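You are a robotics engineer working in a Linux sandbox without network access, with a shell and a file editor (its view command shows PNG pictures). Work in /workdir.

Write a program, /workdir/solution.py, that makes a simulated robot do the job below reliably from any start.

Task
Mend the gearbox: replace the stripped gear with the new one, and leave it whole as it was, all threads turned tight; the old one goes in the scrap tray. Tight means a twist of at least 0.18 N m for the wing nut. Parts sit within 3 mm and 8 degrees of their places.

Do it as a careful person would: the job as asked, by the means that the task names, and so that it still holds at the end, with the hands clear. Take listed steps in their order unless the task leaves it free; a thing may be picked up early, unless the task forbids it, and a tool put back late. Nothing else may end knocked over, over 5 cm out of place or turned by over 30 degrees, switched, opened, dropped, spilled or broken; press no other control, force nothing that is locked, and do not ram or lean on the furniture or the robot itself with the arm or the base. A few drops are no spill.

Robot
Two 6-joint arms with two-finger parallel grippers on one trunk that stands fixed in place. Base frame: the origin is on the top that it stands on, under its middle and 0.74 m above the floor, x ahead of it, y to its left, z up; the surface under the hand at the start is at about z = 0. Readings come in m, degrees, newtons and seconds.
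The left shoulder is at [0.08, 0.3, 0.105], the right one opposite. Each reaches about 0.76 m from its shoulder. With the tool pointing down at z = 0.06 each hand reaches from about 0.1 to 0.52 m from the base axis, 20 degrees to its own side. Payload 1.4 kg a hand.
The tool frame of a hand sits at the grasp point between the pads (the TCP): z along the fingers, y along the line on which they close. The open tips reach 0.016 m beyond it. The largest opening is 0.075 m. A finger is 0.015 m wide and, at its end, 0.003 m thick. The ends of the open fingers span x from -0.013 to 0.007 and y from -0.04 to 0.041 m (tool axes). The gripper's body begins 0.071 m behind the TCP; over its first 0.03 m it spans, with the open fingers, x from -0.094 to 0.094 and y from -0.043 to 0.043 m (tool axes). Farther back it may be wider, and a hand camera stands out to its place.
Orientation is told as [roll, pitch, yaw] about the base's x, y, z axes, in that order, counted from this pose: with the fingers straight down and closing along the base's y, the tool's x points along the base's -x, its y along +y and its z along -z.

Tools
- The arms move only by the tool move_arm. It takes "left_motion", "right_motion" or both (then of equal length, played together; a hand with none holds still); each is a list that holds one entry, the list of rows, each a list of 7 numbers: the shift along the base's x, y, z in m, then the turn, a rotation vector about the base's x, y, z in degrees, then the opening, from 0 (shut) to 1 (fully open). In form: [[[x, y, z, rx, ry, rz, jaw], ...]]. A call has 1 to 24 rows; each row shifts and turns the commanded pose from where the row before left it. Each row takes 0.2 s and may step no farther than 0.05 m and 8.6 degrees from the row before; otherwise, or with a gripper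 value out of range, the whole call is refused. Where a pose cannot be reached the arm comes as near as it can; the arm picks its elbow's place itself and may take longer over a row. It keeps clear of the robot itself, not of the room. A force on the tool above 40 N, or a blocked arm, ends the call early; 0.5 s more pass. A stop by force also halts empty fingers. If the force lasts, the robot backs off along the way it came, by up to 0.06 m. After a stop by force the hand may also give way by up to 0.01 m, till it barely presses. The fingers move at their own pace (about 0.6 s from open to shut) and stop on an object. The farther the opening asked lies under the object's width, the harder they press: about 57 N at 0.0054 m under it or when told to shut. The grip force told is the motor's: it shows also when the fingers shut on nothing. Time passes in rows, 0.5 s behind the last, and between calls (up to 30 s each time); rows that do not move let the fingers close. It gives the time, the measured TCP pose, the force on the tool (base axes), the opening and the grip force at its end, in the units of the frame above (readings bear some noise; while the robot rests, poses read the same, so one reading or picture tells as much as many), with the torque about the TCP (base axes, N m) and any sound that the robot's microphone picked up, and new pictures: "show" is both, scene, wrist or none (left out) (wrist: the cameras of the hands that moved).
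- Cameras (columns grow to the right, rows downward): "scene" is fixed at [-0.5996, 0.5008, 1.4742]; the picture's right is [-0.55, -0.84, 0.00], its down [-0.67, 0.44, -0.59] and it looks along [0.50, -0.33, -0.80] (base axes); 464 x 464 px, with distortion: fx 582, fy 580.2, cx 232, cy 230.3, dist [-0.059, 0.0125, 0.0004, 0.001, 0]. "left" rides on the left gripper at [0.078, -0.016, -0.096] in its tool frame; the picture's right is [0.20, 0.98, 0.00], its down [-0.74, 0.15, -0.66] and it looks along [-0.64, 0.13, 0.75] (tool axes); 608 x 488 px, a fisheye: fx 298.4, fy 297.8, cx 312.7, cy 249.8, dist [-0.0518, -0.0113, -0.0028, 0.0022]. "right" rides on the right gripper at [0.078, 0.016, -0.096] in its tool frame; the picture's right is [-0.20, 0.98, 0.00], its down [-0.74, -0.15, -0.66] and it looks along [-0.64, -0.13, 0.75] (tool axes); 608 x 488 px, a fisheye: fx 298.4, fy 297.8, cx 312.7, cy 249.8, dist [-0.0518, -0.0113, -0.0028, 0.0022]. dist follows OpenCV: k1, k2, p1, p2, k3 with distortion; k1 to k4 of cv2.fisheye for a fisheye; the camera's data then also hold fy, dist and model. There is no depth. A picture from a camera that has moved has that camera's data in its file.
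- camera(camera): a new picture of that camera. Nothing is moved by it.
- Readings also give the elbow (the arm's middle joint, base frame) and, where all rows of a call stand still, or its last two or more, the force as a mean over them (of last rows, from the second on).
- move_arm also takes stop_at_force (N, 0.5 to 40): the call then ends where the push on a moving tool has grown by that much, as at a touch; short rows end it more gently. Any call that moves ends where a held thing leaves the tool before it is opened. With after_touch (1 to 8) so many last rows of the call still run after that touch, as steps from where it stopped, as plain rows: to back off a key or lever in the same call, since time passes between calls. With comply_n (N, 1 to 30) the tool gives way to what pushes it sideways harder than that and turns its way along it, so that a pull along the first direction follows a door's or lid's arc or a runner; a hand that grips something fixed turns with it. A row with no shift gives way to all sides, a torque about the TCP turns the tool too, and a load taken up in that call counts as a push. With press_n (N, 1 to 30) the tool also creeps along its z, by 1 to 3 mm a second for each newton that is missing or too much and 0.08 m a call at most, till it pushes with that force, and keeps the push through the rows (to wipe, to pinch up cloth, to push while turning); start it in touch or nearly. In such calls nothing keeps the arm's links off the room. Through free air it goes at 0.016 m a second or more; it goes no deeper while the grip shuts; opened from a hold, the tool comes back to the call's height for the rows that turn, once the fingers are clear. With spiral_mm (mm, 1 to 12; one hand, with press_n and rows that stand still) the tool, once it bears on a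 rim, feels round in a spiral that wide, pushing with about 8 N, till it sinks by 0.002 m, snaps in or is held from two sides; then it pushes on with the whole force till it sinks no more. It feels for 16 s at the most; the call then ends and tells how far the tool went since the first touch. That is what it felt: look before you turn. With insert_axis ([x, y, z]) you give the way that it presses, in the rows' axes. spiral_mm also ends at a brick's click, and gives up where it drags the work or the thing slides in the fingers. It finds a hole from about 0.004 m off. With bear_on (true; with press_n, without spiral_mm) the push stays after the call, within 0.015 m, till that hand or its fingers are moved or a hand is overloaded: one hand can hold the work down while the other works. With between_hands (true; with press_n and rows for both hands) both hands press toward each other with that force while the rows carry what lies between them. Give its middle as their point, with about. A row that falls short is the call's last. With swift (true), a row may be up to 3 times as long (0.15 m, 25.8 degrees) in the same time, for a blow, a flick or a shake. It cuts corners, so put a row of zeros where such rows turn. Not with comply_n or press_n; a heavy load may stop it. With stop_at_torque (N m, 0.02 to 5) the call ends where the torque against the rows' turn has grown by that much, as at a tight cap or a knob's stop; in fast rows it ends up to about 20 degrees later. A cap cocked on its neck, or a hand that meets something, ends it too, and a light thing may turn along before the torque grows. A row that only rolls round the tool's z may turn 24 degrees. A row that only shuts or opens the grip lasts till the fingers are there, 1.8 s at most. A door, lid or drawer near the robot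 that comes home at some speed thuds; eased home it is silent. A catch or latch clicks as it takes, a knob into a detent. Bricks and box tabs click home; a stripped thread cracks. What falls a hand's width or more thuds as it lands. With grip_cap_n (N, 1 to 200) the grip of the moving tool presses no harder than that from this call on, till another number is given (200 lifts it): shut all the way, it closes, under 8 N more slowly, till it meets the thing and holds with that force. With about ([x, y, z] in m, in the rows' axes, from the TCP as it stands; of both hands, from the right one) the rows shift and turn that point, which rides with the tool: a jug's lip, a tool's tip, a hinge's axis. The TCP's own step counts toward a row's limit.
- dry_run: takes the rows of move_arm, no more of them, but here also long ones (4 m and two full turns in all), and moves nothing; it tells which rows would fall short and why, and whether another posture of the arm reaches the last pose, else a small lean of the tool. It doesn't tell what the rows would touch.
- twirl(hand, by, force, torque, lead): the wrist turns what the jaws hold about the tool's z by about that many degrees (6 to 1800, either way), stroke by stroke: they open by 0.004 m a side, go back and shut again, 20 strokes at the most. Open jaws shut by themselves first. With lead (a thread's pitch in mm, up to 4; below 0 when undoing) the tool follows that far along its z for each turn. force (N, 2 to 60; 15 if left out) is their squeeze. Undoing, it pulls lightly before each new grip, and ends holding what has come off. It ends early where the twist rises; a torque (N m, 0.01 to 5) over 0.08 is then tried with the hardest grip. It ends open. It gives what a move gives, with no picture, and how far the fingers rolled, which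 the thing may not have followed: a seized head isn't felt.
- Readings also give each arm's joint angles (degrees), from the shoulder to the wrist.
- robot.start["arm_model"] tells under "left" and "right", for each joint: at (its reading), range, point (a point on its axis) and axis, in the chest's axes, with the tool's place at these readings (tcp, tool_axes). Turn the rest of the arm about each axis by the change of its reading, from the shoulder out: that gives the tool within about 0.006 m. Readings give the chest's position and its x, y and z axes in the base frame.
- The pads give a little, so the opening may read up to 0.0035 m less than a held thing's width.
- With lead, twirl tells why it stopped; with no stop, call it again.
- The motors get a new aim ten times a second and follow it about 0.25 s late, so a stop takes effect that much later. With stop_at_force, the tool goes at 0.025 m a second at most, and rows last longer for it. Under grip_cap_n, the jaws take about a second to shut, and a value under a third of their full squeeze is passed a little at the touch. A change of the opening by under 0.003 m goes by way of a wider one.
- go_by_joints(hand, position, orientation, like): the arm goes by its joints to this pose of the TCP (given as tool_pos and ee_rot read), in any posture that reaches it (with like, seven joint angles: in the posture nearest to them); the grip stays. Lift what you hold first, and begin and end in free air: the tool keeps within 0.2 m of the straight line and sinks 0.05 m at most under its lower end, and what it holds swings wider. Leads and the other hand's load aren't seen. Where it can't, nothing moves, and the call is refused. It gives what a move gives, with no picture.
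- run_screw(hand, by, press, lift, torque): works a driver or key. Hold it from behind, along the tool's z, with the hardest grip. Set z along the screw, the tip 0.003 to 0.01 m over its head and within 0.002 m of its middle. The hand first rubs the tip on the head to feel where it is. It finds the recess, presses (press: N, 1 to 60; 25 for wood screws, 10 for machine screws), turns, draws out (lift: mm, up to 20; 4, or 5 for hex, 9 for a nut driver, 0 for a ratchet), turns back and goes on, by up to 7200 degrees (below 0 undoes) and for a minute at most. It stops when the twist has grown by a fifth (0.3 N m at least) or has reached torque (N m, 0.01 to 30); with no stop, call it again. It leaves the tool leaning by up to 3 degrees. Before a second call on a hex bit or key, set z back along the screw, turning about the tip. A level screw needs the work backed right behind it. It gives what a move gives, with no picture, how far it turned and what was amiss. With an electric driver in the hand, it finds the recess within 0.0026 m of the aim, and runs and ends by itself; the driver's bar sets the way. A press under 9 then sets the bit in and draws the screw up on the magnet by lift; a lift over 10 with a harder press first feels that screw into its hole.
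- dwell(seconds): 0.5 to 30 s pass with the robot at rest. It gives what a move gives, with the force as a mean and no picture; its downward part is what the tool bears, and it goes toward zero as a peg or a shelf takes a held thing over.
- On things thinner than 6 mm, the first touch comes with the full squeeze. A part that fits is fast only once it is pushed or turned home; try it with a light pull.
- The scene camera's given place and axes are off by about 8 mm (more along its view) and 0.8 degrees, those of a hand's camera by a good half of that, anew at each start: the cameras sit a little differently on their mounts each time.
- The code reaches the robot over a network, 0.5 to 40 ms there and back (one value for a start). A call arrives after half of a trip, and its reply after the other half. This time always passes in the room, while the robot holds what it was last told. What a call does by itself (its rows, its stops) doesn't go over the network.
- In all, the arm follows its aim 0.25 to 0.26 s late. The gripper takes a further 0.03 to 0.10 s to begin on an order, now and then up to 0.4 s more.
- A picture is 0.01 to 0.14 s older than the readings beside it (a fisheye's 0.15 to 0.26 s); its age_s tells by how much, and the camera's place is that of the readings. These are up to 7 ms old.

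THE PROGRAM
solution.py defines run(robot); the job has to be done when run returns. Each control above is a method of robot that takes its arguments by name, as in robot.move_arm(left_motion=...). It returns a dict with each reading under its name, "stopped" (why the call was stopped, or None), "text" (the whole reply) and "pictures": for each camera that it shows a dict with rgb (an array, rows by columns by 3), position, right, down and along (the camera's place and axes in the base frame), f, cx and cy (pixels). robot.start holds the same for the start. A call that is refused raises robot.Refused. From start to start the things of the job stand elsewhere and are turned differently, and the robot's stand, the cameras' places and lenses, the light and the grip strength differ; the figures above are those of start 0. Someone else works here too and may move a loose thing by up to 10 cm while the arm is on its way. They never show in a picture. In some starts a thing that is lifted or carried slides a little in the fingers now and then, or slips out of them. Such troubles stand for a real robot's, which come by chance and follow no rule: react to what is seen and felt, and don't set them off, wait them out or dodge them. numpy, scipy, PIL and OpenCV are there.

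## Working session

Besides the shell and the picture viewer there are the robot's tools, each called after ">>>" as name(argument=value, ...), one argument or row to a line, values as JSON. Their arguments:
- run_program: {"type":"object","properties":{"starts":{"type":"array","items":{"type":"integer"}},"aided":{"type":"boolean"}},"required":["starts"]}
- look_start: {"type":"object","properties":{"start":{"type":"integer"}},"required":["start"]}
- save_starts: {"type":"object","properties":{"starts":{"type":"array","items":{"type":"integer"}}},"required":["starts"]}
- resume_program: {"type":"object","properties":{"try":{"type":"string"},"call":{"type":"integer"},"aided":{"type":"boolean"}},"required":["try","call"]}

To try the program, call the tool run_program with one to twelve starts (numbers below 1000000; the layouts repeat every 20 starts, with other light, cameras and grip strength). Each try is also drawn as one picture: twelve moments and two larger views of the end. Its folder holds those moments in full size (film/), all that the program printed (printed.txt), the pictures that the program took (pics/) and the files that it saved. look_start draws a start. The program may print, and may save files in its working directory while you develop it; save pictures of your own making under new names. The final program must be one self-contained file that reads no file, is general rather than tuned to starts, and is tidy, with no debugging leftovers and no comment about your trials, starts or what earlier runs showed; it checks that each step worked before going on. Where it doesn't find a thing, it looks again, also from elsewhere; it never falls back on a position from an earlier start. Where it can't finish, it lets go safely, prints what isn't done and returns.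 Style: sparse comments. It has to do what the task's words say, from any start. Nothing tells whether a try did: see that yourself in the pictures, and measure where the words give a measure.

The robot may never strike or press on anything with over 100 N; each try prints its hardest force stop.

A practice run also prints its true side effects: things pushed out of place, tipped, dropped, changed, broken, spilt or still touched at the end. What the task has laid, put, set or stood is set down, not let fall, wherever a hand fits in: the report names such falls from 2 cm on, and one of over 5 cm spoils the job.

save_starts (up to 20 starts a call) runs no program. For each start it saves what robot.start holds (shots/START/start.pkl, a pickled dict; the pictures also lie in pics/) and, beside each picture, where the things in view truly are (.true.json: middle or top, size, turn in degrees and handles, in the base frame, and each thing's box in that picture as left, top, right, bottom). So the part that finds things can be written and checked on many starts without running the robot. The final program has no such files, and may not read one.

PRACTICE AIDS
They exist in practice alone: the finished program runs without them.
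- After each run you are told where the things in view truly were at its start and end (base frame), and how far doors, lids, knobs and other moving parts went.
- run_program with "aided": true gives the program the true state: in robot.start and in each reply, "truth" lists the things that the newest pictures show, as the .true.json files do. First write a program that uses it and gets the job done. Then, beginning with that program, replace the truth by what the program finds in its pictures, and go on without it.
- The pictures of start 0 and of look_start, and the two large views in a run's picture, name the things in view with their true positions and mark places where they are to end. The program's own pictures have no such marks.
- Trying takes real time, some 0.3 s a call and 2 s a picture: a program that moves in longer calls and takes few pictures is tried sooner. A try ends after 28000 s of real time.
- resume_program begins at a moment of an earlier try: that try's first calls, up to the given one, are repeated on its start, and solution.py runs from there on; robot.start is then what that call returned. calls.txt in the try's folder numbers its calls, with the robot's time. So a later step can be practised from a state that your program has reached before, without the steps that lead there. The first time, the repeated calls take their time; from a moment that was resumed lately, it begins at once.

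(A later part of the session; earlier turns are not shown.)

>>> run_program(
  starts=[215,216,218,219,220,221,222,223,224,225,226,227],
  aided=false,
)

```text
start 215: the program ran to its end; ended at 978 s after 546 calls; force stops 0; side effects: none; picture: runs/052_start215/film.png
truly, at the start (base frame, m): new gear middle [0.287, 0.319, 0.018], turned 177.0 degrees; gearbox cover middle [0.36, 0.1, 0.072], turned -90.0 degrees; wing nut middle [0.36, 0.173, 0.073], turned -90.0 degrees; wing nut middle [0.36, 0.027, 0.073], turned -90.0 degrees; spline cap middle [0.36, 0.1, 0.108], turned -90.0 degrees; scrap tray top [0.37, -0.22, 0.004], turned -90.0 degrees; scrap tray middle [0.37, -0.22, 0.015], turned -90.0 degrees; parts bin middle [0.715, -0.43, 0.063], turned -88.0 degrees; leaflet middle [0.684, 0.042, 0.133], turned -78.0 degrees
truly, at the end (base frame, m): gearbox cover middle [0.36, 0.101, 0.072], turned -90.0 degrees; wing nut middle [0.36, 0.173, 0.073], turned -94.0 degrees; wing nut middle [0.36, 0.027, 0.073], turned 92.0 degrees; spline cap middle [0.36, 0.1, 0.108], turned -89.0 degrees; stripped gear middle [0.376, -0.218, 0.022], turned -129.0 degrees; scrap tray top [0.37, -0.22, 0.004], turned -90.0 degrees; scrap tray middle [0.37, -0.22, 0.015], turned -90.0 degrees; parts bin middle [0.715, -0.43, 0.063], turned -88.0 degrees
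The gearbox is mended.

start 216: the program ran to its end; ended at 1042 s after 584 calls; force stops 0; side effects: none; picture: runs/052_start216/film.png
truly, at the start (base frame, m): new gear middle [0.369, 0.275, 0.018], turned -149.0 degrees; gearbox cover middle [0.31, 0.05, 0.072], turned -90.0 degrees; wing nut middle [0.31, 0.123, 0.073], turned -90.0 degrees; wing nut middle [0.31, -0.023, 0.073], turned -90.0 degrees; spline cap middle [0.31, 0.05, 0.108], turned -90.0 degrees; scrap tray top [0.32, -0.27, 0.004], turned -90.0 degrees; scrap tray middle [0.32, -0.27, 0.015], turned -90.0 degrees; leaflet middle [0.604, 0.031, 0.133], turned -92.0 degrees; parts bin middle [0.665, -0.48, 0.063], turned -88.0 degrees
truly, at the end (base frame, m): gearbox cover middle [0.311, 0.051, 0.072], turned -90.0 degrees; wing nut middle [0.31, 0.123, 0.073], turned -88.0 degrees; wing nut middle [0.31, -0.023, 0.073], turned -91.0 degrees; spline cap middle [0.31, 0.05, 0.108], turned -90.0 degrees; stripped gear middle [0.321, -0.269, 0.022], turned -135.0 degrees; scrap tray top [0.32, -0.27, 0.004], turned -90.0 degrees; scrap tray middle [0.32, -0.27, 0.015], turned -90.0 degrees; parts bin middle [0.665, -0.48, 0.063], turned -88.0 degrees
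The gearbox is mended.

start 218: the program ran to its end; ended at 1026 s after 564 calls; force stops 0; side effects: none; picture: runs/052_start218/film.png
truly, at the start (base frame, m): new gear middle [0.231, 0.348, 0.018], turned 31.0 degrees; gearbox cover middle [0.26, 0.1, 0.072], turned -90.0 degrees; wing nut middle [0.26, 0.173, 0.073], turned -90.0 degrees; wing nut middle [0.26, 0.027, 0.073], turned -90.0 degrees; spline cap middle [0.26, 0.1, 0.108], turned -90.0 degrees; scrap tray top [0.27, -0.22, 0.004], turned -90.0 degrees; scrap tray middle [0.27, -0.22, 0.015], turned -90.0 degrees; parts bin middle [0.615, -0.43, 0.063], turned -88.0 degrees; leaflet middle [0.557, 0.041, 0.133], turned -87.0 degrees
truly, at the end (base frame, m): gearbox cover middle [0.261, 0.1, 0.072], turned -90.0 degrees; wing nut middle [0.26, 0.173, 0.073], turned -83.0 degrees; wing nut middle [0.26, 0.027, 0.073], turned -93.0 degrees; spline cap middle [0.26, 0.1, 0.108], turned -85.0 degrees; stripped gear middle [0.275, -0.218, 0.022], turned -129.0 degrees; scrap tray top [0.27, -0.22, 0.004], turned -90.0 degrees; scrap tray middle [0.27, -0.22, 0.015], turned -90.0 degrees; parts bin middle [0.615, -0.43, 0.063], turned -88.0 degrees
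The gearbox is mended.

start 219: the program ran to its end; ended at 982 s after 544 calls; force stops 0; side effects: none; picture: runs/052_start219/film.png
truly, at the start (base frame, m): new gear middle [0.245, 0.218, 0.018], turned 155.0 degrees; gearbox cover middle [0.31, 0.05, 0.072], turned -90.0 degrees; wing nut middle [0.31, 0.123, 0.073], turned -90.0 degrees; wing nut middle [0.31, -0.023, 0.073], turned -90.0 degrees; spline cap middle [0.31, 0.05, 0.108], turned -90.0 degrees; scrap tray top [0.32, -0.27, 0.004], turned -90.0 degrees; scrap tray middle [0.32, -0.27, 0.015], turned -90.0 degrees; leaflet middle [0.635, -0.076, 0.133], turned -82.0 degrees; parts bin middle [0.665, -0.48, 0.063], turned -88.0 degrees
truly, at the end (base frame, m): gearbox cover middle [0.311, 0.051, 0.072], turned -90.0 degrees; wing nut middle [0.31, 0.123, 0.073], turned -89.0 degrees; wing nut middle [0.31, -0.023, 0.073], turned -89.0 degrees; spline cap middle [0.31, 0.05, 0.108], turned -90.0 degrees; stripped gear middle [0.324, -0.269, 0.022], turned -138.0 degrees; scrap tray top [0.32, -0.27, 0.004], turned -90.0 degrees; scrap tray middle [0.32, -0.27, 0.015], turned -90.0 degrees; parts bin middle [0.665, -0.48, 0.063], turned -88.0 degrees
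The gearbox is mended.

start 220: the program ran to its end; ended at 1015 s after 559 calls; force stops 0; side effects: none; picture: runs/052_start220/film.png
truly, at the start (base frame, m): new gear middle [0.27, 0.321, 0.018], turned 151.0 degrees; gearbox cover middle [0.31, 0.05, 0.072], turned -90.0 degrees; wing nut middle [0.31, 0.123, 0.073], turned -90.0 degrees; wing nut middle [0.31, -0.023, 0.073], turned -90.0 degrees; spline cap middle [0.31, 0.05, 0.108], turned -90.0 degrees; scrap tray top [0.32, -0.27, 0.004], turned -90.0 degrees; scrap tray middle [0.32, -0.27, 0.015], turned -90.0 degrees; leaflet middle [0.599, 0.079, 0.133], turned -70.0 degrees; parts bin middle [0.665, -0.48, 0.063], turned -88.0 degrees
truly, at the end (base frame, m): gearbox cover middle [0.31, 0.051, 0.072], turned -77.0 degrees; wing nut middle [0.31, 0.123, 0.073], turned -113.0 degrees; wing nut middle [0.31, -0.023, 0.073], turned -61.0 degrees; spline cap middle [0.31, 0.05, 0.108], turned -92.0 degrees; stripped gear middle [0.322, -0.27, 0.022], turned -138.0 degrees; scrap tray top [0.32, -0.27, 0.004], turned -90.0 degrees; scrap tray middle [0.32, -0.27, 0.015], turned -90.0 degrees; parts bin middle [0.665, -0.48, 0.063], turned -88.0 degrees
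The gearbox is mended.

start 221: the program ran to its end; ended at 1016 s after 561 calls; force stops 0; side effects: none; picture: runs/052_start221/film.png
truly, at the start (base frame, m): new gear middle [0.367, 0.334, 0.018], turned 166.0 degrees; gearbox cover middle [0.31, 0.1, 0.072], turned -90.0 degrees; wing nut middle [0.31, 0.173, 0.073], turned -90.0 degrees; wing nut middle [0.31, 0.027, 0.073], turned -90.0 degrees; spline cap middle [0.31, 0.1, 0.108], turned -90.0 degrees; scrap tray top [0.32, -0.22, 0.004], turned -90.0 degrees; scrap tray middle [0.32, -0.22, 0.015], turned -90.0 degrees; leaflet middle [0.651, 0.2, 0.133], turned -82.0 degrees; parts bin middle [0.665, -0.43, 0.063], turned -88.0 degrees
truly, at the end (base frame, m): gearbox cover middle [0.311, 0.101, 0.072], turned -90.0 degrees; wing nut middle [0.31, 0.173, 0.073], turned 178.0 degrees; wing nut middle [0.31, 0.027, 0.073], turned -94.0 degrees; spline cap middle [0.31, 0.1, 0.108], turned -90.0 degrees; stripped gear middle [0.325, -0.221, 0.022], turned -131.0 degrees; scrap tray top [0.32, -0.22, 0.004], turned -90.0 degrees; scrap tray middle [0.32, -0.22, 0.015], turned -90.0 degrees; parts bin middle [0.665, -0.43, 0.063], turned -88.0 degrees; leaflet middle [0.651, 0.2, 0.133], turned -82.0 degrees
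The gearbox is mended.

start 222: the program ran to its end; ended at 989 s after 555 calls; force stops 0; side effects: none; picture: runs/052_start222/film.png
truly, at the start (base frame, m): new gear middle [0.371, 0.293, 0.018], turned 7.0 degrees; gearbox cover middle [0.31, 0.1, 0.072], turned -90.0 degrees; wing nut middle [0.31, 0.173, 0.073], turned -90.0 degrees; wing nut middle [0.31, 0.027, 0.073], turned -90.0 degrees; spline cap middle [0.31, 0.1, 0.108], turned -90.0 degrees; scrap tray top [0.32, -0.22, 0.004], turned -90.0 degrees; scrap tray middle [0.32, -0.22, 0.015], turned -90.0 degrees; parts bin middle [0.665, -0.43, 0.063], turned -88.0 degrees; leaflet middle [0.617, 0.052, 0.133], turned -98.0 degrees
truly, at the end (base frame, m): gearbox cover middle [0.311, 0.1, 0.072], turned -90.0 degrees; wing nut middle [0.31, 0.173, 0.073], turned -87.0 degrees; wing nut middle [0.31, 0.027, 0.073], turned -91.0 degrees; spline cap middle [0.31, 0.1, 0.108], turned -92.0 degrees; stripped gear middle [0.326, -0.221, 0.022], turned -129.0 degrees; scrap tray top [0.32, -0.22, 0.004], turned -90.0 degrees; scrap tray middle [0.32, -0.22, 0.015], turned -90.0 degrees; parts bin middle [0.665, -0.43, 0.063], turned -88.0 degrees
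The gearbox is mended.

start 223: the program ran to its end; ended at 972 s after 538 calls; force stops 0; side effects: none; picture: runs/052_start223/film.png
truly, at the start (base frame, m): new gear middle [0.197, 0.381, 0.018], turned 158.0 degrees; gearbox cover middle [0.36, 0.1, 0.072], turned -90.0 degrees; wing nut middle [0.36, 0.173, 0.073], turned -90.0 degrees; wing nut middle [0.36, 0.027, 0.073], turned -90.0 degrees; spline cap middle [0.36, 0.1, 0.108], turned -90.0 degrees; scrap tray top [0.37, -0.22, 0.004], turned -90.0 degrees; scrap tray middle [0.37, -0.22, 0.015], turned -90.0 degrees; parts bin middle [0.715, -0.43, 0.063], turned -88.0 degrees; leaflet middle [0.668, -0.025, 0.133], turned -94.0 degrees
truly, at the end (base frame, m): gearbox cover middle [0.361, 0.1, 0.072], turned -90.0 degrees; wing nut middle [0.36, 0.173, 0.073], turned -125.0 degrees; wing nut middle [0.36, 0.027, 0.073], turned -90.0 degrees; spline cap middle [0.36, 0.1, 0.108], turned -91.0 degrees; stripped gear middle [0.38, -0.217, 0.022], turned -127.0 degrees; scrap tray top [0.37, -0.22, 0.004], turned -90.0 degrees; scrap tray middle [0.37, -0.22, 0.015], turned -90.0 degrees
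The gearbox is mended.

start 224: the program ran to its end; ended at 1111 s after 631 calls; force stops 0; side effects: none; picture: runs/052_start224/film.png
truly, at the start (base frame, m): new gear middle [0.166, 0.222, 0.018], turned 91.0 degrees; gearbox cover middle [0.31, -0.05, 0.072], turned -90.0 degrees; wing nut middle [0.31, 0.023, 0.073], turned -90.0 degrees; wing nut middle [0.31, -0.123, 0.073], turned -90.0 degrees; spline cap middle [0.31, -0.05, 0.108], turned -90.0 degrees; scrap tray top [0.32, -0.37, 0.004], turned -90.0 degrees; scrap tray middle [0.32, -0.37, 0.015], turned -90.0 degrees; leaflet middle [0.564, -0.121, 0.133], turned -86.0 degrees; parts bin middle [0.665, -0.58, 0.063], turned -88.0 degrees
truly, at the end (base frame, m): shaft bearing middle [0.31, -0.05, 0.075], turned -90.0 degrees; gearbox cover middle [0.311, -0.051, 0.072], turned -90.0 degrees; wing nut middle [0.31, 0.023, 0.073], turned 93.0 degrees; wing nut middle [0.31, -0.123, 0.073], turned -89.0 degrees; spline cap middle [0.31, -0.05, 0.108], turned -91.0 degrees; stripped gear middle [0.323, -0.372, 0.022], turned -149.0 degrees; scrap tray top [0.32, -0.37, 0.004], turned -90.0 degrees; scrap tray middle [0.32, -0.37, 0.015], turned -90.0 degrees; leaflet middle [0.564, -0.121, 0.133], turned -86.0 degrees
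The gearbox is mended.

start 225: the program ran to its end; ended at 1029 s after 557 calls; force stops 0; side effects: none; picture: runs/052_start225/film.png
truly, at the start (base frame, m): new gear middle [0.248, 0.303, 0.018], turned -165.0 degrees; gearbox cover middle [0.26, 0.1, 0.072], turned -90.0 degrees; wing nut middle [0.26, 0.173, 0.073], turned -90.0 degrees; wing nut middle [0.26, 0.027, 0.073], turned -90.0 degrees; spline cap middle [0.26, 0.1, 0.108], turned -90.0 degrees; scrap tray top [0.27, -0.22, 0.004], turned -90.0 degrees; scrap tray middle [0.27, -0.22, 0.015], turned -90.0 degrees; leaflet middle [0.57, 0.202, 0.133], turned -85.0 degrees; parts bin middle [0.615, -0.43, 0.063], turned -88.0 degrees
truly, at the end (base frame, m): gearbox cover middle [0.261, 0.101, 0.072], turned -90.0 degrees; wing nut middle [0.26, 0.173, 0.073], turned -83.0 degrees; wing nut middle [0.26, 0.027, 0.073], turned 76.0 degrees; spline cap middle [0.26, 0.1, 0.108], turned -90.0 degrees; stripped gear middle [0.273, -0.216, 0.022], turned -136.0 degrees; scrap tray top [0.27, -0.22, 0.004], turned -90.0 degrees; scrap tray middle [0.27, -0.22, 0.015], turned -90.0 degrees; leaflet middle [0.57, 0.202, 0.133], turned -85.0 degrees; parts bin middle [0.615, -0.43, 0.063], turned -88.0 degrees
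The gearbox is mended.

start 226: the program ran to its end; ended at 1021 s after 565 calls; force stops 0; side effects: none; picture: runs/052_start226/film.png
truly, at the start (base frame, m): new gear middle [0.265, 0.279, 0.018], turned -6.0 degrees; gearbox cover middle [0.26, 0.0, 0.072], turned -90.0 degrees; wing nut middle [0.26, 0.073, 0.073], turned -90.0 degrees; wing nut middle [0.26, -0.073, 0.073], turned -90.0 degrees; spline cap middle [0.26, 0.0, 0.108], turned -90.0 degrees; scrap tray top [0.27, -0.32, 0.004], turned -90.0 degrees; scrap tray middle [0.27, -0.32, 0.015], turned -90.0 degrees; leaflet middle [0.554, -0.058, 0.133], turned -87.0 degrees; parts bin middle [0.615, -0.53, 0.063], turned -88.0 degrees
truly, at the end (base frame, m): gearbox cover middle [0.261, 0.001, 0.072], turned -90.0 degrees; wing nut middle [0.26, 0.073, 0.073], turned -85.0 degrees; wing nut middle [0.26, -0.073, 0.073], turned -92.0 degrees; spline cap middle [0.26, 0.0, 0.108], turned -91.0 degrees; stripped gear middle [0.268, -0.319, 0.022], turned -151.0 degrees; scrap tray top [0.27, -0.32, 0.004], turned -90.0 degrees; scrap tray middle [0.27, -0.32, 0.015], turned -90.0 degrees; parts bin middle [0.615, -0.53, 0.063], turned -88.0 degrees; leaflet middle [0.554, -0.058, 0.133], turned -87.0 degrees
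The gearbox is mended.

start 227: the program ran to its end; ended at 1041 s after 583 calls; force stops 0; side effects: none; picture: runs/052_start227/film.png
truly, at the start (base frame, m): new gear middle [0.305, 0.205, 0.018], turned -171.0 degrees; gearbox cover middle [0.31, 0.0, 0.072], turned -90.0 degrees; wing nut middle [0.31, 0.073, 0.073], turned -90.0 degrees; wing nut middle [0.31, -0.073, 0.073], turned -90.0 degrees; spline cap middle [0.31, 0.0, 0.108], turned -90.0 degrees; scrap tray top [0.32, -0.32, 0.004], turned -90.0 degrees; scrap tray middle [0.32, -0.32, 0.015], turned -90.0 degrees; leaflet middle [0.596, -0.135, 0.133], turned -83.0 degrees; parts bin middle [0.665, -0.53, 0.063], turned -88.0 degrees
truly, at the end (base frame, m): gearbox cover middle [0.31, 0.001, 0.072], turned -90.0 degrees; wing nut middle [0.31, 0.073, 0.073], turned -88.0 degrees; wing nut middle [0.31, -0.073, 0.073], turned -95.0 degrees; spline cap middle [0.31, 0.0, 0.108], turned -92.0 degrees; stripped gear middle [0.32, -0.319, 0.022], turned -145.0 degrees; scrap tray top [0.32, -0.32, 0.004], turned -90.0 degrees; scrap tray middle [0.32, -0.32, 0.015], turned -90.0 degrees; leaflet middle [0.596, -0.135, 0.133], turned -83.0 degrees; parts bin middle [0.665, -0.53, 0.063], turned -88.0 degrees
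The gearbox is mended.
```

View /workdir/runs/052_start220/film.png

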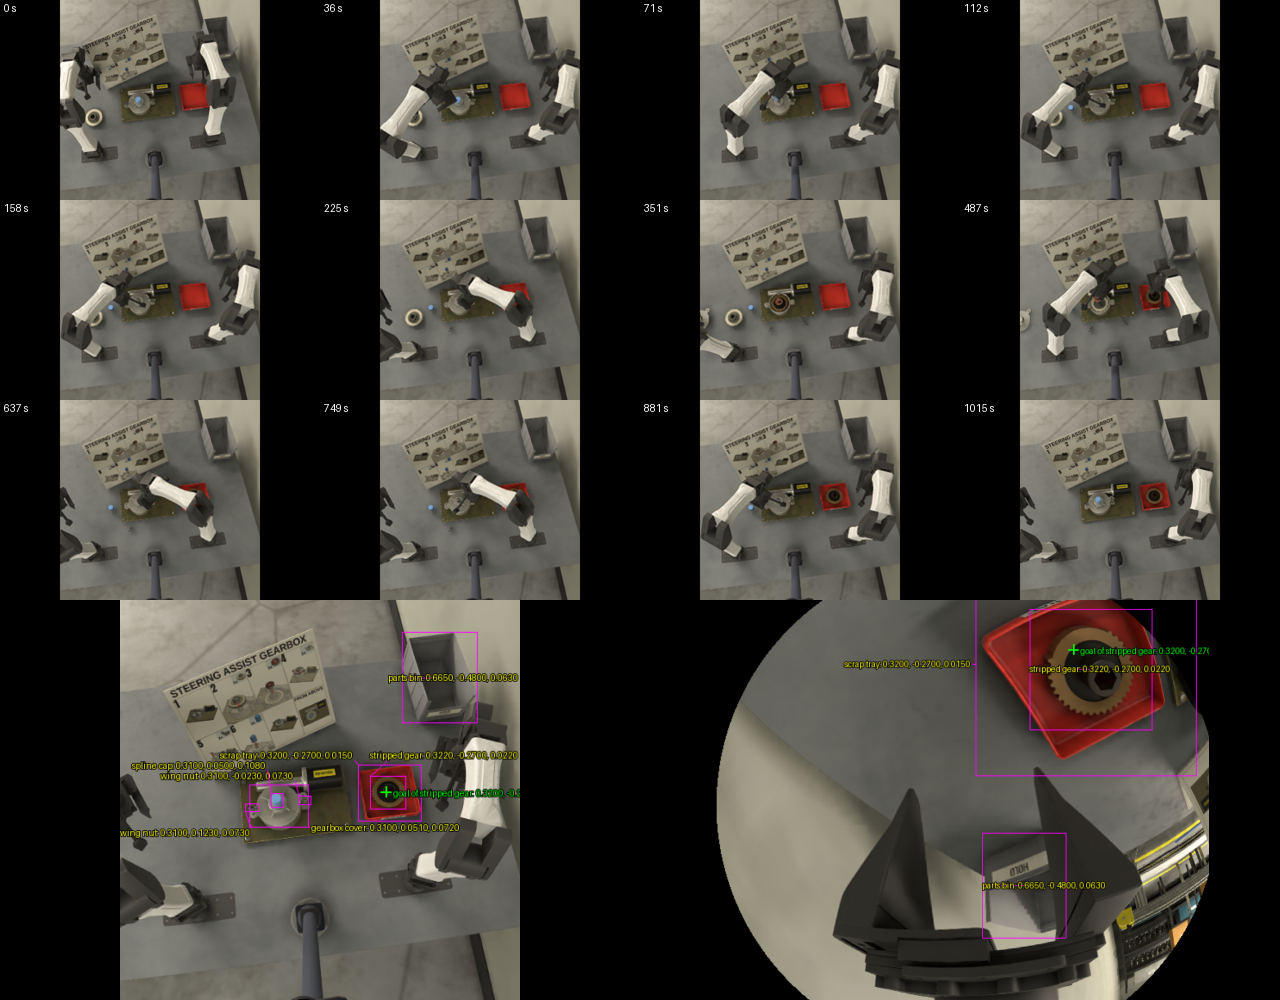

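```bash
cd /workdir && ls runs/052_start220 runs/052_start220/film; cat runs/052_start220/printed.txt; ls runs/052_start220/pics | wc -l; cat dev/sm.sh dev/lg.sh dev/tp.sh; sed -n 1141,1170p solution.py; sed -n 1596,1867p solution.py
```

```text
runs/052_start220:
calls.txt
film
film.png
pics
printed.txt
solution.py

runs/052_start220/film:
00_0s.png
01_36s.png
02_71s.png
03_112s.png
04_158s.png
05_225s.png
06_351s.png
07_487s.png
08_637s.png
09_749s.png
10_881s.png
11_1015s.png
The gearbox is mended.
214
#!/bin/bash
for d in /workdir/runs/$1_*; do echo "== $(basename $d) $(tail -1 $d/dev.txt)"; grep "MISFIT\|FAIL\|LOST\|MISS\|SNAP\|SHORT" $d/dev.txt | grep -v "torque against\|twist" | sed 's/time_s.*stop/stop/' | cut -c1-${W:-170}; done
#!/bin/bash
# lg.sh run [from to] : condensed log
f=/workdir/runs/$1/dev.txt
if [ -z "$2" ]; then grep -v " view \| move \| settle \| fit box\| fit held\|^ \|MARK\|^[0-9]* dip\|UNDO\| RUN \|TIGHT" $f | sed 's/| left_joint.*stops so/| stops so/;s/| right_joint.*stops so/| stops so/' | cut -c1-${W:-170}
else awk -v a=$2 -v b=$3 '$1>=a && $1<=b && $2!="view"' $f | cut -c1-${W:-170}; fi
for d in runs/$1_start*; do echo == $d; W=110 dev/lg.sh ${d#runs/} | sed -n '/WINGS/,$p' | grep "fit \|RIGHT\|HELD\|LOST\|LAID\|WINGS\|GOT\|ELSE\|SHORT\|FAIL\|Error" | awk '{ if ($2=="fit") printf "%s:%s%s ", $1, ($3=="tipped"?"T":($3=="shaft"?"S":"u")), ($3=="first"?$6:$7); else printf "[%s] ", substr($0,1,50); if ($2=="GOT") print ""}'; echo; done
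# ---------------------------------------------------------------- the job

TIGHT = .38
NUT_TILT, NUT_START = 12 * DEG, 48 * DEG
MOST_LEAN = 36 * DEG
WORK_AREA = (-.33, .12), (-.56, .62)
WIDE_BERTH, CLOSE_BERTH = .06, .015


def centred(hold):
    """A part's pose in the tool's frame as the flat pads make it: with its axis midway between them."""
    return frame(rot(np.cross(hold[:3, 2], hold[:3, 2] * [1, 0, 1])) @ hold[:3, :3], hold[:3, 3] * [1, 0, 1])


def inside(box, p):
    """How far a point lies inside a rectangle; below zero outside it."""
    (x0, x1), (y0, y1) = box
    return min(p[0] - x0, x1 - p[0], p[1] - y0, y1 - p[1])


class Job:
    def __init__(self, robot):
        self.robot, self.arms, self.views, self.bumps, self.tray, self.kept_free = robot, {}, [], [], None, None
        self.cap, self.cover = Cap('cap', place(z=.092)), Cover('cover', place(z=.056))
        self.nuts = [Nut(f'{name} wing nut', place(*at, .0637)) for name, at in zip(('first', 'second'), STUDS)]
        self.bearing = Bearing('bearing', place(z=.069))
        self.old, self.new = Gear('stripped gear', place(z=.033)), Gear('new gear', place(z=.033))
        self.mounted, self.loose = [self.old, self.bearing, self.cover, *self.nuts, self.cap], []

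    # looking
    # putting together

    def over_seat(self, arm, facing, z):
        """The tool's pose that has the held part in line with its seat, its underside at height z."""
        part = arm.held
        turn = wrap(facing - heading(part.seat @ inv(arm.hold)))
        if part.period and not isinstance(part, Nut):
            turn -= wrap(turn, part.period)
        return place(*part.seat[:2, 3], z, turn) @ inv(arm.hold)

    def enter(self, arm, facing):
        """Threads the held part's bore over the end of the shaft."""
        self.go(arm, arm.leaning(self.over_seat(arm, facing, SHAFT_TOP + .013)))
        self.look(arm)
        for tries, (dx, dy) in enumerate([(0, 0), (0, 0), (1, 0), (-1, 0), (0, 1), (0, -1), (2, 0), (-2, 0)]):
            arm.move(arm.leaning(self.over_seat(arm, facing, SHAFT_TOP + .006)), step=.006)
            self.look(arm)
            shift = frame(p=rot([0, 0, facing]) @ [.0012 * dx, .0012 * dy, 0])
            arm.dip(shift @ self.over_seat(arm, facing, SHAFT_TOP), .004, .013 + .003 * min(tries, 2))
            self.look(arm)
            if arm.carried[2, 3] < SHAFT_TOP - .004:
                return norm(arm.carried[:2, 3]) < .008
        return False

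    def snap_home(self, arm, T, press):
        """Pushes the cap onto its catch and tries it with a light pull."""
        for force in (press, -3):
            arm.move(T, step=.005, free=False, press=force)
        self.look(arm)
        return arm.carried[2, 3] < self.cap.seat[2, 3] + .002

    def push_home(self, arm, facing):
        """Slides the held part down the shaft, rocking it where teeth or studs are in the way."""
        part, z = arm.held, arm.held.seat[2, 3]
        if part.period:
            arm.move(self.over_seat(arm, facing, z + .028), step=.006, free=False)
            self.look(arm)
            arm.settle(self.over_seat(arm, facing, z + .028), .001, 2)
        for wiggle in (0, 2, 4, 8, 16, 32):
            T = self.over_seat(arm, facing, z)
            if wiggle:
                turns = [place(yaw=s * wiggle * DEG) @ raised(T, max(0, -arm.error(T)[2] - .004)) for s in (1, -1, 0)]
                arm.move(*turns, step=.006, free=False, press=3)
            arm.move(T, step=.005, free=False, press=6 + wiggle / 2)
            self.look(arm)
            if arm.carried[2, 3] < z + .0022 if part is not self.cap else self.snap_home(arm, T, 14 + wiggle / 2):
                return True
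        return False

    def put_on(self, arm):
        part = arm.held
        facing, z = self.stance(arm, part)[0], part.seat[2, 3]
        try:
            home = self.enter(arm, facing) and self.push_home(arm, facing)
        except OutOfReach:
            home = False
        if not home:
            self.draw_up(arm, raised(arm.tool, SHAFT_TOP - arm.carried[2, 3]))
            raise Misfit(f'the {part.name} does not go home')
        self.let_go(arm, .14 - z - part.tip)
        part.pose = part.seat
        self.mounted.append(part)
        seen = self.on_shaft(self.look(arm), part)
        if seen is None:
            raise Lost(f'the {part.name} is not to be seen on the shaft')
        if seen[2, 3] > z + .005:
            part.pose = seen
            raise Misfit(f'the {part.name} does not stay home')

    # wing nuts

    def spin(self, arm, nut):
        """The hand's heading, counted from the line from the arm's base to the nut's stud."""
        return wrap(heading(arm.tool) - arm.bearing(nut.seat[:3, 3]))

    def at_nut(self, arm, nut, spin, z):
        """The tool's pose for a nut whose underside is at height z."""
        facing = arm.bearing(nut.seat[:3, 3]) + spin
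        if arm.held:
            return self.over_seat(arm, facing, z)
        return place(*nut.seat[:2, 3], max(z, nut.seat[2, 3] + .0015)) @ nut.grasp(facing, NUT_TILT)

    def along_wings(self, arm, nut, middle):
        """The spin, within a quarter turn of middle, that has the wings between the pads."""
        return wrap(find_turn(self.look(arm), nut) + 90 * DEG - arm.bearing(nut.seat[:3, 3]) - middle, np.pi) + middle

    def swing(self, arm, nut, spin, z, step=23, then=(), hold=1, **options):
        """Turns the hand about the nut's stud, step degrees to a row."""
        start = self.spin(arm, nut)
        spins = np.linspace(start, spin, int(abs(spin - start) / (step * DEG)) + 2)[1:]
        return arm.move(*[self.at_nut(arm, nut, s, z) for s in spins], *then, step=1, hold=hold, swift=step > 8.5, **options)

    def regrip(self, arm, nut, spin, z):
        """Opens the fingers, swings them round well above the cover and takes the nut again."""
        nut.pose = place(*nut.seat[:2, 3], z)
        arm.rest()
        for within in (.002, .001, .001, .001, .001):
            T = self.at_nut(arm, nut, spin, z)
            self.swing(arm, nut, spin, max(z, nut.seat[2, 3] + .007), then=[T], opening=.05)
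            if norm(arm.error(T)[:3]) > 1.5 * within:
                arm.settle(T, within, 3)
            arm.rest(opening=0)
            if abs(arm.width - nut.width) < .003:
                return
            z += .0015 * np.sign(arm.width - nut.width)
            arm.grip(.05)
            spin = self.along_wings(arm, nut, np.clip(spin, -15 * DEG, 15 * DEG))
        raise Trouble(f'the fingers do not get hold of the {nut.name}')

    def comes_free(self, arm, low):
        """Tries with a light pull whether the nut in the fingers, held at height low before, is off its thread."""
        arm.move(raised(arm.tool, .008), step=.003, free=False)
        return arm.tool[2, 3] > low + .0045

    def unscrew(self, arm, nut):
        z = nut.pose[2, 3]
        self.go(arm, arm.leaning(self.at_nut(arm, nut, 0, z + .04)), opening=.06)
        spin = self.along_wings(arm, nut, -15 * DEG)
        arm.move(self.at_nut(arm, nut, 0, z + .006), step=.008)
        self.look(arm)
        for _ in range(24):
            self.regrip(arm, nut, spin, z)
            low, hold = arm.tool[2, 3], inv(arm.tool) @ place(*nut.seat[:2, 3], z, heading(arm.tool) + 90 * DEG)
            self.swing(arm, nut, 90 * DEG, z + .009, free=False)
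            if arm.tool[2, 3] > low + .002 and self.comes_free(arm, low + .001):
                nut.pose = arm.tool @ hold
                self.take(arm, nut)
                arm.move(arm.leaning(raised(arm.tool, .02)), step=.008, free=False)
                return
            z, spin = min(z + .0005, STUD_TOP), -90 * DEG
        raise Trouble(f'the {nut.name} does not come off')

    def start_thread(self, arm):
        """Sets the held nut on its stud and turns it until a light pull shows that it has caught."""
        nut = arm.held
        spin = np.clip(wrap(NUT_START - arm.bearing(nut.seat[:3, 3]) - 45 * DEG, np.pi) + 45 * DEG, -10 * DEG, 95 * DEG)
        for shift in (0, .002, -.002, 0, .004, -.004):
            self.go(arm, arm.leaning(self.at_nut(arm, nut, spin, STUD_TOP + .015)))
            self.measure_hold(arm, self.look(arm))
            hold, arm.hold = arm.hold, frame(p=[shift, 0, 0]) @ arm.hold
            arm.move(self.at_nut(arm, nut, spin, STUD_TOP + .008), step=.006)
            self.look(arm)
            arm.dip(self.at_nut(arm, nut, spin, STUD_TOP), .004, .005, .0008)
            self.swing(arm, nut, -90 * DEG, STUD_TOP - .002, 8, press=3, free=False, stop_at_torque=.25)
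            if not self.comes_free(arm, arm.tool[2, 3] - .001):
                return
            arm.hold = hold
        arm.move(arm.leaning(raised(arm.tool, .02)), step=.008, free=False)
        raise Misfit(f'the {nut.name} does not catch the thread')

    def tighten(self, arm, nut, z, idle):
        """Turns on in small steps till the twist is enough, or the wrist is at its end."""
        for spin in np.arange(self.spin(arm, nut) - 4 * DEG, -106 * DEG, -4 * DEG):
            arm.move(self.at_nut(arm, nut, spin, z), step=1, hold=1, free=False)
            twist = arm.reply[arm.side + '_moment'][2] - idle
            if twist > TIGHT:
                return True
        return False

    def screw_on(self, arm):
        nut = arm.held
        self.start_thread(arm)
        arm.held, nut.pose = None, nut.seat
        self.mounted.append(nut)
        z, idle, snug = STUD_TOP - .0005, [], False
        for stroke in range(24):
            self.regrip(arm, nut, min(self.spin(arm, nut) + np.pi, 95 * DEG), z)
            z = max(z - .0005, nut.seat[2, 3])
            free = not snug and self.swing(arm, nut, -90 * DEG, z, 8, hold=0, free=False, stop_at_torque=.1)
            twist, usual = arm.reply[arm.side + '_moment'][2], np.median(idle) if len(idle) > 2 else .1
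            if free and twist < usual + .1:
                idle.append(twist)
            elif self.tighten(arm, nut, z, usual):
                break
            else:
                snug = arm.reply[arm.side + '_moment'][2] > usual + .1
        else:
            raise Trouble(f'the {nut.name} does not get tight')
        arm.rest()
        arm.grip(.05)
        arm.move(arm.leaning(raised(arm.tool, .04)), step=.01, free=False)
        if stroke < 8:
            raise Misfit(f'the {nut.name} jams before it is down')
        nut.pose = nut.seat

    # the whole job

    def begin(self):
        guess = find_gearbox(View(self.robot.start['pictures']['scene']), self.gearbox())
        for side in ('right', 'left'):
            arm = self.arms[side] = Arm(self.robot, side, AHEAD if guess is None else guess)
            self.calibrate(arm)
            self.survey(arm)
            guess = inv(arm.world)
        ahead = [(view, view.T[:2, 3] + .12 * view.T[:2, 2] / norm(view.T[:2, 2])) for view in self.views]
        self.tray, score = max((find_tray(view, near, .14) for view, near in ahead), key=lambda found: found[1])
        if score < .2:
            raise Trouble('the scrap tray is not to be seen')
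        if not (any(self.seek(view, self.new, near, .15) for view, near in ahead[::-1]) or any(self.search(self.arms[side], self.new) for side in ('left', 'right'))):
            raise Trouble('the new gear is not to be seen')
        self.loose.append(self.new)
        self.kept_free = next(self.free_spots(self.nearest([0, 0]), self.cover), None)

    def handle(self, part, leave):
        """Takes the part from where it is and hands it to leave; after a slip or a misfit it is taken again."""
        arm = own = self.nearest(self.tray if part is self.old else part.pose[:2, 3] if part is self.new else part.seat[:2, 3])
        for _ in range(6):
            try:
                if arm.held:
                    self.park(arm)
                if part not in self.mounted:
                    self.fetch(arm, part, anyhow=leave == self.park)
                elif isinstance(part, Nut):
                    self.unscrew(arm, part)
                else:
                    self.take_off(arm, part)
                if arm is own or not (part is self.old or isinstance(part, Nut)):
                    return leave(arm)
                self.park(arm)
                arm = own
            except Lost as trouble:
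                last = trouble
                self.recover(arm, part)
            except Elsewhere as trouble:
                last, arm = trouble, next(other for other in self.arms.values() if other is not arm)
            except Misfit as trouble:
                last = trouble
        raise last

    def steps(self):
        for part in (self.cap, *self.nuts, self.cover, self.bearing):
            yield f'take off the {part.name}', part, self.park
        yield 'scrap the stripped gear', self.old, self.scrap
        for part in (self.new, self.bearing, self.cover, *self.nuts[::-1], self.cap):
            yield f'fit the {part.name}', part, self.screw_on if isinstance(part, Nut) else self.put_on

    def put_by(self, arm):
        """Parks what the hand holds, unless it is on the gearbox."""
        if arm.held and (norm((arm.carried - arm.held.seat)[:2, 3]) > .01 or arm.carried[2, 3] > SHAFT_TOP):
            self.park(arm)

    def lower(self, arm):
        """Lets what the hand holds down onto whatever is below it."""
        if arm.held:
            arm.move(raised(arm.tool, -arm.carried[2, 3]), step=.005, free=False, stop_at_force=10)

    def release(self, arm):
        arm.held, arm.load = None, 0.
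        arm.rest(opening=max(arm.width + .015, .05))

    def stand_down(self):
        """Puts down what the hands still hold and takes them clear."""
        for arm in self.arms.values():
            for act in (self.put_by, self.lower, self.release, self.withdraw):
                try:
                    act(arm)
                except (Trouble, self.robot.Refused) as trouble:
                    print(f'While clearing the {arm.side} hand: {trouble}.')


def run(robot):
    job = Job(robot)
    steps = list(job.steps())
    try:
        job.begin()
        while steps:
            job.handle(*steps[0][1:])
            steps.pop(0)
        print('The gearbox is mended.')
    except (Trouble, robot.Refused) as trouble:
        print(f'Stopped: {trouble}. Not done: {", ".join(step[0] for step in steps)}.')
    job.stand_down()
```

```bash
cd /workdir && ls runs/052_start220/pics | grep png | tr '\n' ' '; echo; sed -n 390,580p solution.py | grep -n "class Cover" -A45; sed -n 1170,1294p solution.py
```

```text
000_left.png 000_right.png 000_scene.png 004_right.png 005_right.png 007_right.png 010_right.png 013_right.png 015_right.png 018_right.png 020_right.png 024_left.png 025_left.png 028_left.png 030_left.png 033_left.png 035_left.png 038_left.png 040_left.png 043_left.png 047_left.png 049_left.png 055_left.png 057_left.png 061_left.png 067_left.png 070_left.png 072_left.png 140_left.png 145_left.png 149_right.png 151_right.png 219_right.png 224_right.png 228_left.png 230_left.png 234_left.png 236_left.png 241_left.png 246_left.png 248_left.png 250_left.png 253_left.png 256_left.png 260_left.png 265_left.png 267_right.png 270_right.png 275_right.png 277_right.png 279_right.png 282_right.png 288_right.png 290_left.png 293_left.png 295_left.png 298_left.png 301_left.png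 303_left.png 312_left.png 314_left.png 318_left.png 322_left.png 326_left.png 329_left.png 333_left.png 336_left.png 340_left.png 342_left.png 351_left.png 353_left.png 357_left.png 359_left.png 362_left.png 364_left.png 370_left.png 373_left.png 375_left.png 381_left.png 383_left.png 387_left.png 391_left.png 394_left.png 398_left.png 402_left.png 406_right.png 409_right.png 413_right.png 418_right.png 421_right.png 423_right.png 492_left.png 495_left.png 499_left.png 503_left.png 507_left.png 509_left.png 581_left.png 584_left.png 587_left.png 590_left.png 593_left.png 595_left.png 603_left.png 605_left.png 608_left.png 612_left.png 
157:class Cover(Part):
158-    height, radius, tip, width, opening = .0312, .085, .013, .0505, .072
159-    period, weight, grasps_apart, least_edges = np.pi, 1.5, np.pi / 2, 180
160-    solids = [Drum(.0254, .008, .0312), Drum(.0604, 0, .008), *[Drum(.012, 0, .0077, place(*at)) for at in STUDS]]
161-
162-    def curves(self, eye):
163-        out = [circle(.0254, .0312), circle(.00925, .0312, step=.0006), circle(.0254, .0082), *self.solids[0].sides(eye)]
164-        for turn, at in zip((0, 180), STUDS):
165-            out += [circle(.0604, .008, step=.0013, arc=(turn - 78, turn + 78)),
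166-                    circle(.0121, .008, at, .0007, arc=(turn - 25, turn + 205)), circle(.0036, .008, at, .0005)]
167-        return out
168-
169-
170-class Bearing(Part):
171-    height, radius, tip, width, opening = .012, .02, .002, .0383, .06
172-    solids = [Drum(.02, 0, .012)]
173-
174-    def curves(self, eye):
175-        return [circle(.0174, .0124, step=.0006, sense=REDDER), circle(.0115, .0124, step=.0006, sense=-REDDER),
176-                circle(.02, .0013), *self.solids[0].sides(eye, .0006)]
177-
178-
179-class Gear(Part):
180-    height, radius, tip, width, opening = .036, .05, .02, .0376, .056
181-    period, weight, least_edges = np.pi / 3, 5., 180
182-    solids = [Drum(.019, .014, .0355), Drum(.048, 0, .014)]
183-
184-    def curves(self, eye):
185-        bore = [[.013 * np.cos(a), .013 * np.sin(a), .036] for a in np.arange(6) * self.period]
186-        return [circle(.0341, .016, step=.001, sense=DARKER), circle(.0495, .016, step=.00155), circle(.019, .0357),
187-                circle(.019, .014), *self.solids[0].sides(eye, .0008), *outline(bore, .0005, DARKER)]
188-
189-
190-# ---------------------------------------------------------------- finding things
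191-
    # looking

    def gearbox(self, but=None):
        parts = [part for part in self.mounted if part is not but]
        return Gearbox([part for part in parts if self.cover not in parts or not isinstance(part, (Gear, Bearing))])

    def look(self, arm, search=False):
        """Takes a picture; measures from it what the hand holds and where the hand is."""
        view, others = arm.snap(), []
        if arm.held:
            if not isinstance(arm.held, Nut):
                self.measure_hold(arm, view)
            others = [Placed(arm.held, inv(arm.mount) @ arm.hold)]
        view.located = arm.locate(view, self.gearbox(), others, search)
        return view

    def measure_hold(self, arm, view):
        part, to_part = arm.held, adjoint(inv(arm.hold) @ frame(p=PAD))
        cov = to_part @ spread([.002, .0004, .002], [1, 4, 3]) @ to_part.T
        if not part.period:
            cov[5], cov[:, 5], cov[5, 5] = 0, 0, 1e-8
        C0 = inv(arm.mount) @ centred(arm.hold)
        others = [Placed(Shaft(), inv(view.T))]
        fit = max((Fit(view, part, C0, cov, others, s) for s in ((2, 1.2, 1.2), (8, 5, 3, 2, 1.2))), key=lambda f: f.score)
        if fit.score > .35:
            arm.hold = arm.mount @ fit.C

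    def check_guess(self, arm):
        """Overrules the guess of where the gearbox stands if the hand's camera shows it elsewhere."""
        view = arm.snap()
        view.T = inv(arm.world) @ view.T
        seen = find_gearbox(view, self.gearbox())
        if seen is not None and (norm((arm.world @ seen)[:2, 3]) > .06 or abs(yaw_of(arm.world @ seen)) > 8 * DEG):
            arm.refer_to(seen)

    def calibrate(self, arm):
        arm.measure_mount(self.robot.start['pictures'][arm.side])
        arm.move(arm.facing(arm.base + (arm.tool[:3, 3] - arm.base) * [.8, .8, 0] + .17 * UP, 12 * DEG))
        found = 0
        for short, turn, z, tilt, spin in [(.09, 0, .19, 15, 0), (.08, 10, .17, 10, -30), (.08, -10, .17, 10, 30), (.02, 0, .17, 22, 0)] * 2:
            p = arm.polar(min(norm(arm.base) - short, .38), arm.bearing([0, 0]) + turn * DEG, z)
            arm.move(arm.leaning(arm.facing(p, tilt * DEG, spin * DEG)))
            if not found:
                self.check_guess(arm)
            found += self.look(arm, search=not found).located
            if found == 4:
                return
        raise Trouble(f'the {arm.side} camera does not make out the gearbox')

    def aside(self, arm, r, degrees, z=0.):
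        """The point at distance r from the arm's base, that many degrees to its own side."""
        return arm.polar(r, arm.outward * degrees * DEG + yaw_of(arm.world), z)

    def survey(self, arm):
        for r, degrees in ((.22, -50), (.26, -10), (.26, 30), (.24, 70)):
            p = self.aside(arm, r, degrees, .15)
            if inside(WORK_AREA, p) > 0:
                self.go(arm, arm.facing(p, 5 * DEG))
                self.views.append(self.look(arm))

    def seek(self, view, part, near, reach):
        """Updates a loose part's pose if the view shows it."""
        neighbours, others = [other for other in self.loose if other is not part], [Placed(self.gearbox(), inv(view.T))]
        if part.fallen:
            twins = [other.pose[:2, 3] for other in neighbours if type(other) is type(part)]
            fit = refit(view, part, part.pose, others) if reach < .03 else find_fallen(view, part, near, reach, others, twins)
            if fit.score < .48 or fit.count < part.least_edges:
                return False
            part.pose = right_way_round(view, part, view.T @ fit.C) if part is self.cap else view.T @ fit.C
            near, reach = part.pose[:2, 3], .006
            if lean_of(part.pose) > 3 * DEG or part.pose[2, 3] > PLATE_TOP + .012:
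                return True
            part.fallen = False
        taken = [(*other.pose[:2, 3], .015) for other in neighbours]
        if isinstance(part, Nut):
            taken += [*FOOTPRINT, (*self.tray, .09)]
        fit = find_part(view, part, near, reach, others, taken)
        if isinstance(part, Nut) and fit.score < .55:
            lying = find_tipped(view, part, near, reach + .009, others, taken + [(*other.pose[:2, 3], other.radius) for other in neighbours])
            if lying.count > 100 and lying.score > (max(.42, fit.score) if part.tipped and reach < .03 else max(.51, fit.score + .08)):
                T = view.T @ lying.C
                part.pose = part.footing(T) @ min(part.RESTS, key=lambda rest: abs(lean_of(rest) - lean_of(T)))
                return True
        if fit.score < (.36 if reach < .03 else .43) or fit.count < 50:
            return False
        T = view.T @ fit.C
        turn = wrap(yaw_of(T) - yaw_of(part.pose), part.period) if part.period else 0
        part.pose = place(*T[:3, 3], yaw_of(part.pose) + turn)
        return True

    def look_from(self, arm, p):
        self.go(arm, arm.leaning(arm.facing([*p[:2], max(p[2], self.floor(arm, p))])), opening=.075)
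        return self.look(arm)

    def above(self, arm, part):
        near = part.pose[:2, 3]
        return arm.polar(np.clip(norm(near - arm.base[:2]), .16, .4), arm.bearing(near), .12)

    def search(self, arm, part):
        """Looks over the arm's side of the table, first where the part was last."""
        near = part.pose[:2, 3]
        spots = [self.aside(arm, r, degrees, .15) for r, degrees in grid((.19, .29), np.arange(-50, 101, 30))]
        for p in [self.above(arm, part)] + sorted(spots, key=lambda p: norm(p[:2] - near)):
            if inside(WORK_AREA, p) > -.02:
                view = self.look_from(arm, p)
                if self.seek(view, part, near, .012):
                    return True
                if self.seek(view, part, p[:2], .12):
                    if part.fallen:
                        self.seek(self.look_from(arm, self.above(arm, part)), part, part.pose[:2, 3], .012)
                    return True
        return False

    def on_shaft(self, view, part):
        """The part's pose if the view shows it on its shaft or stud."""
        fit = find_on_shaft(view, part, [Placed(self.gearbox(but=part), inv(view.T))])
        T = view.T @ fit.C
        if fit.score > .4 and fit.count > 40:
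            return place(*part.seat[:2, 3], max(T[2, 3], part.seat[2, 3]), yaw_of(T))

    def spot_tray(self, view, near, reach):
        middle, score = find_tray(view, near, reach)
        return middle if score > .2 else None

    # getting about
```

```bash
cd /workdir && head -c 600 runs/052_start220/calls.txt; echo; awk '{print}' runs/052_start220/calls.txt | cut -c1-130 | sed -n 300,400p
```

```text
1 3.2 s move_arm
2 6.3 s move_arm
3 6.4 s camera
4 8.8 s camera
5 11.3 s move_arm
6 11.4 s camera
7 14.2 s move_arm
8 14.3 s camera
9 16.6 s move_arm
10 16.6 s camera
11 19.5 s move_arm
12 19.6 s camera
13 22.7 s move_arm
14 22.7 s camera
15 25.8 s move_arm
16 25.8 s camera
17 28.4 s move_arm
18 31.0 s move_arm
19 31.0 s camera
20 33.3 s camera
21 35.7 s move_arm
22 35.8 s camera
23 38.6 s move_arm
24 38.7 s camera
25 40.9 s move_arm
26 41.0 s camera
27 43.6 s move_arm
28 43.6 s camera
29 46.7 s move_arm
30 46.8 s camera
31 49.8 s move_arm
32 49.9 s camera
33 52.9 s move_arm
34 52.9 s camera
3
300 484.9 s move_arm
301 486.1 s move_arm
302 487.2 s move_arm
303 488.3 s move_arm
304 489.5 s move_arm
305 490.6 s move_arm
306 493.0 s move_arm
307 493.0 s camera
308 496.1 s move_arm
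309 496.1 s camera
310 496.9 s move_arm
311 497.9 s move_arm
312 500.2 s move_arm
313 500.3 s camera
314 506.3 s move_arm
315 506.3 s camera
316 506.7 s dry_run
317 508.8 s move_arm
318 508.9 s camera
319 511.1 s move_arm
320 511.2 s camera
321 512.6 s move_arm
322 513.7 s move_arm
323 514.9 s move_arm
324 516.0 s move_arm
325 516.0 s camera
326 518.0 s move_arm
327 523.3 s move_arm
328 523.3 s camera
329 525.0 s move_arm
330 525.0 s camera
331 526.4 s move_arm
332 527.5 s move_arm
333 528.6 s move_arm
334 529.8 s move_arm
335 532.1 s move_arm
336 532.2 s camera
337 534.5 s move_arm
338 534.5 s camera
339 535.7 s move_arm
340 536.9 s move_arm
341 539.2 s move_arm
342 539.3 s camera
343 542.1 s move_arm
344 543.9 s move_arm
345 543.9 s camera
346 548.2 s move_arm
347 549.9 s move_arm
348 550.0 s camera
349 555.5 s move_arm
350 557.2 s move_arm
351 558.5 s move_arm
352 558.6 s camera
353 559.4 s move_arm
354 560.4 s move_arm
355 562.7 s move_arm
356 562.7 s camera
357 567.1 s move_arm
358 570.9 s move_arm
359 571.0 s camera
360 571.6 s dry_run
361 574.9 s move_arm
362 575.0 s camera
363 577.5 s move_arm
364 579.4 s move_arm
365 580.8 s move_arm
366 580.8 s camera
367 582.8 s move_arm
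368 584.0 s move_arm
369 585.1 s move_arm
370 586.2 s move_arm
371 586.3 s camera
372 588.3 s move_arm
373 591.7 s move_arm
374 591.7 s camera
375 593.4 s move_arm
376 593.4 s camera
377 594.6 s move_arm
378 595.8 s move_arm
379 596.9 s move_arm
380 598.0 s move_arm
381 599.2 s move_arm
382 600.9 s move_arm
383 604.7 s move_arm
384 606.4 s move_arm
385 607.2 s move_arm
386 610.3 s move_arm
387 611.5 s move_arm
388 612.8 s move_arm
389 618.7 s move_arm
390 619.5 s move_arm
391 622.6 s move_arm
392 624.0 s move_arm
393 632.1 s move_arm
394 632.9 s move_arm
395 636.0 s move_arm
396 637.4 s move_arm
397 646.8 s move_arm
398 647.5 s move_arm
399 650.7 s move_arm
400 652.0 s move_arm
```

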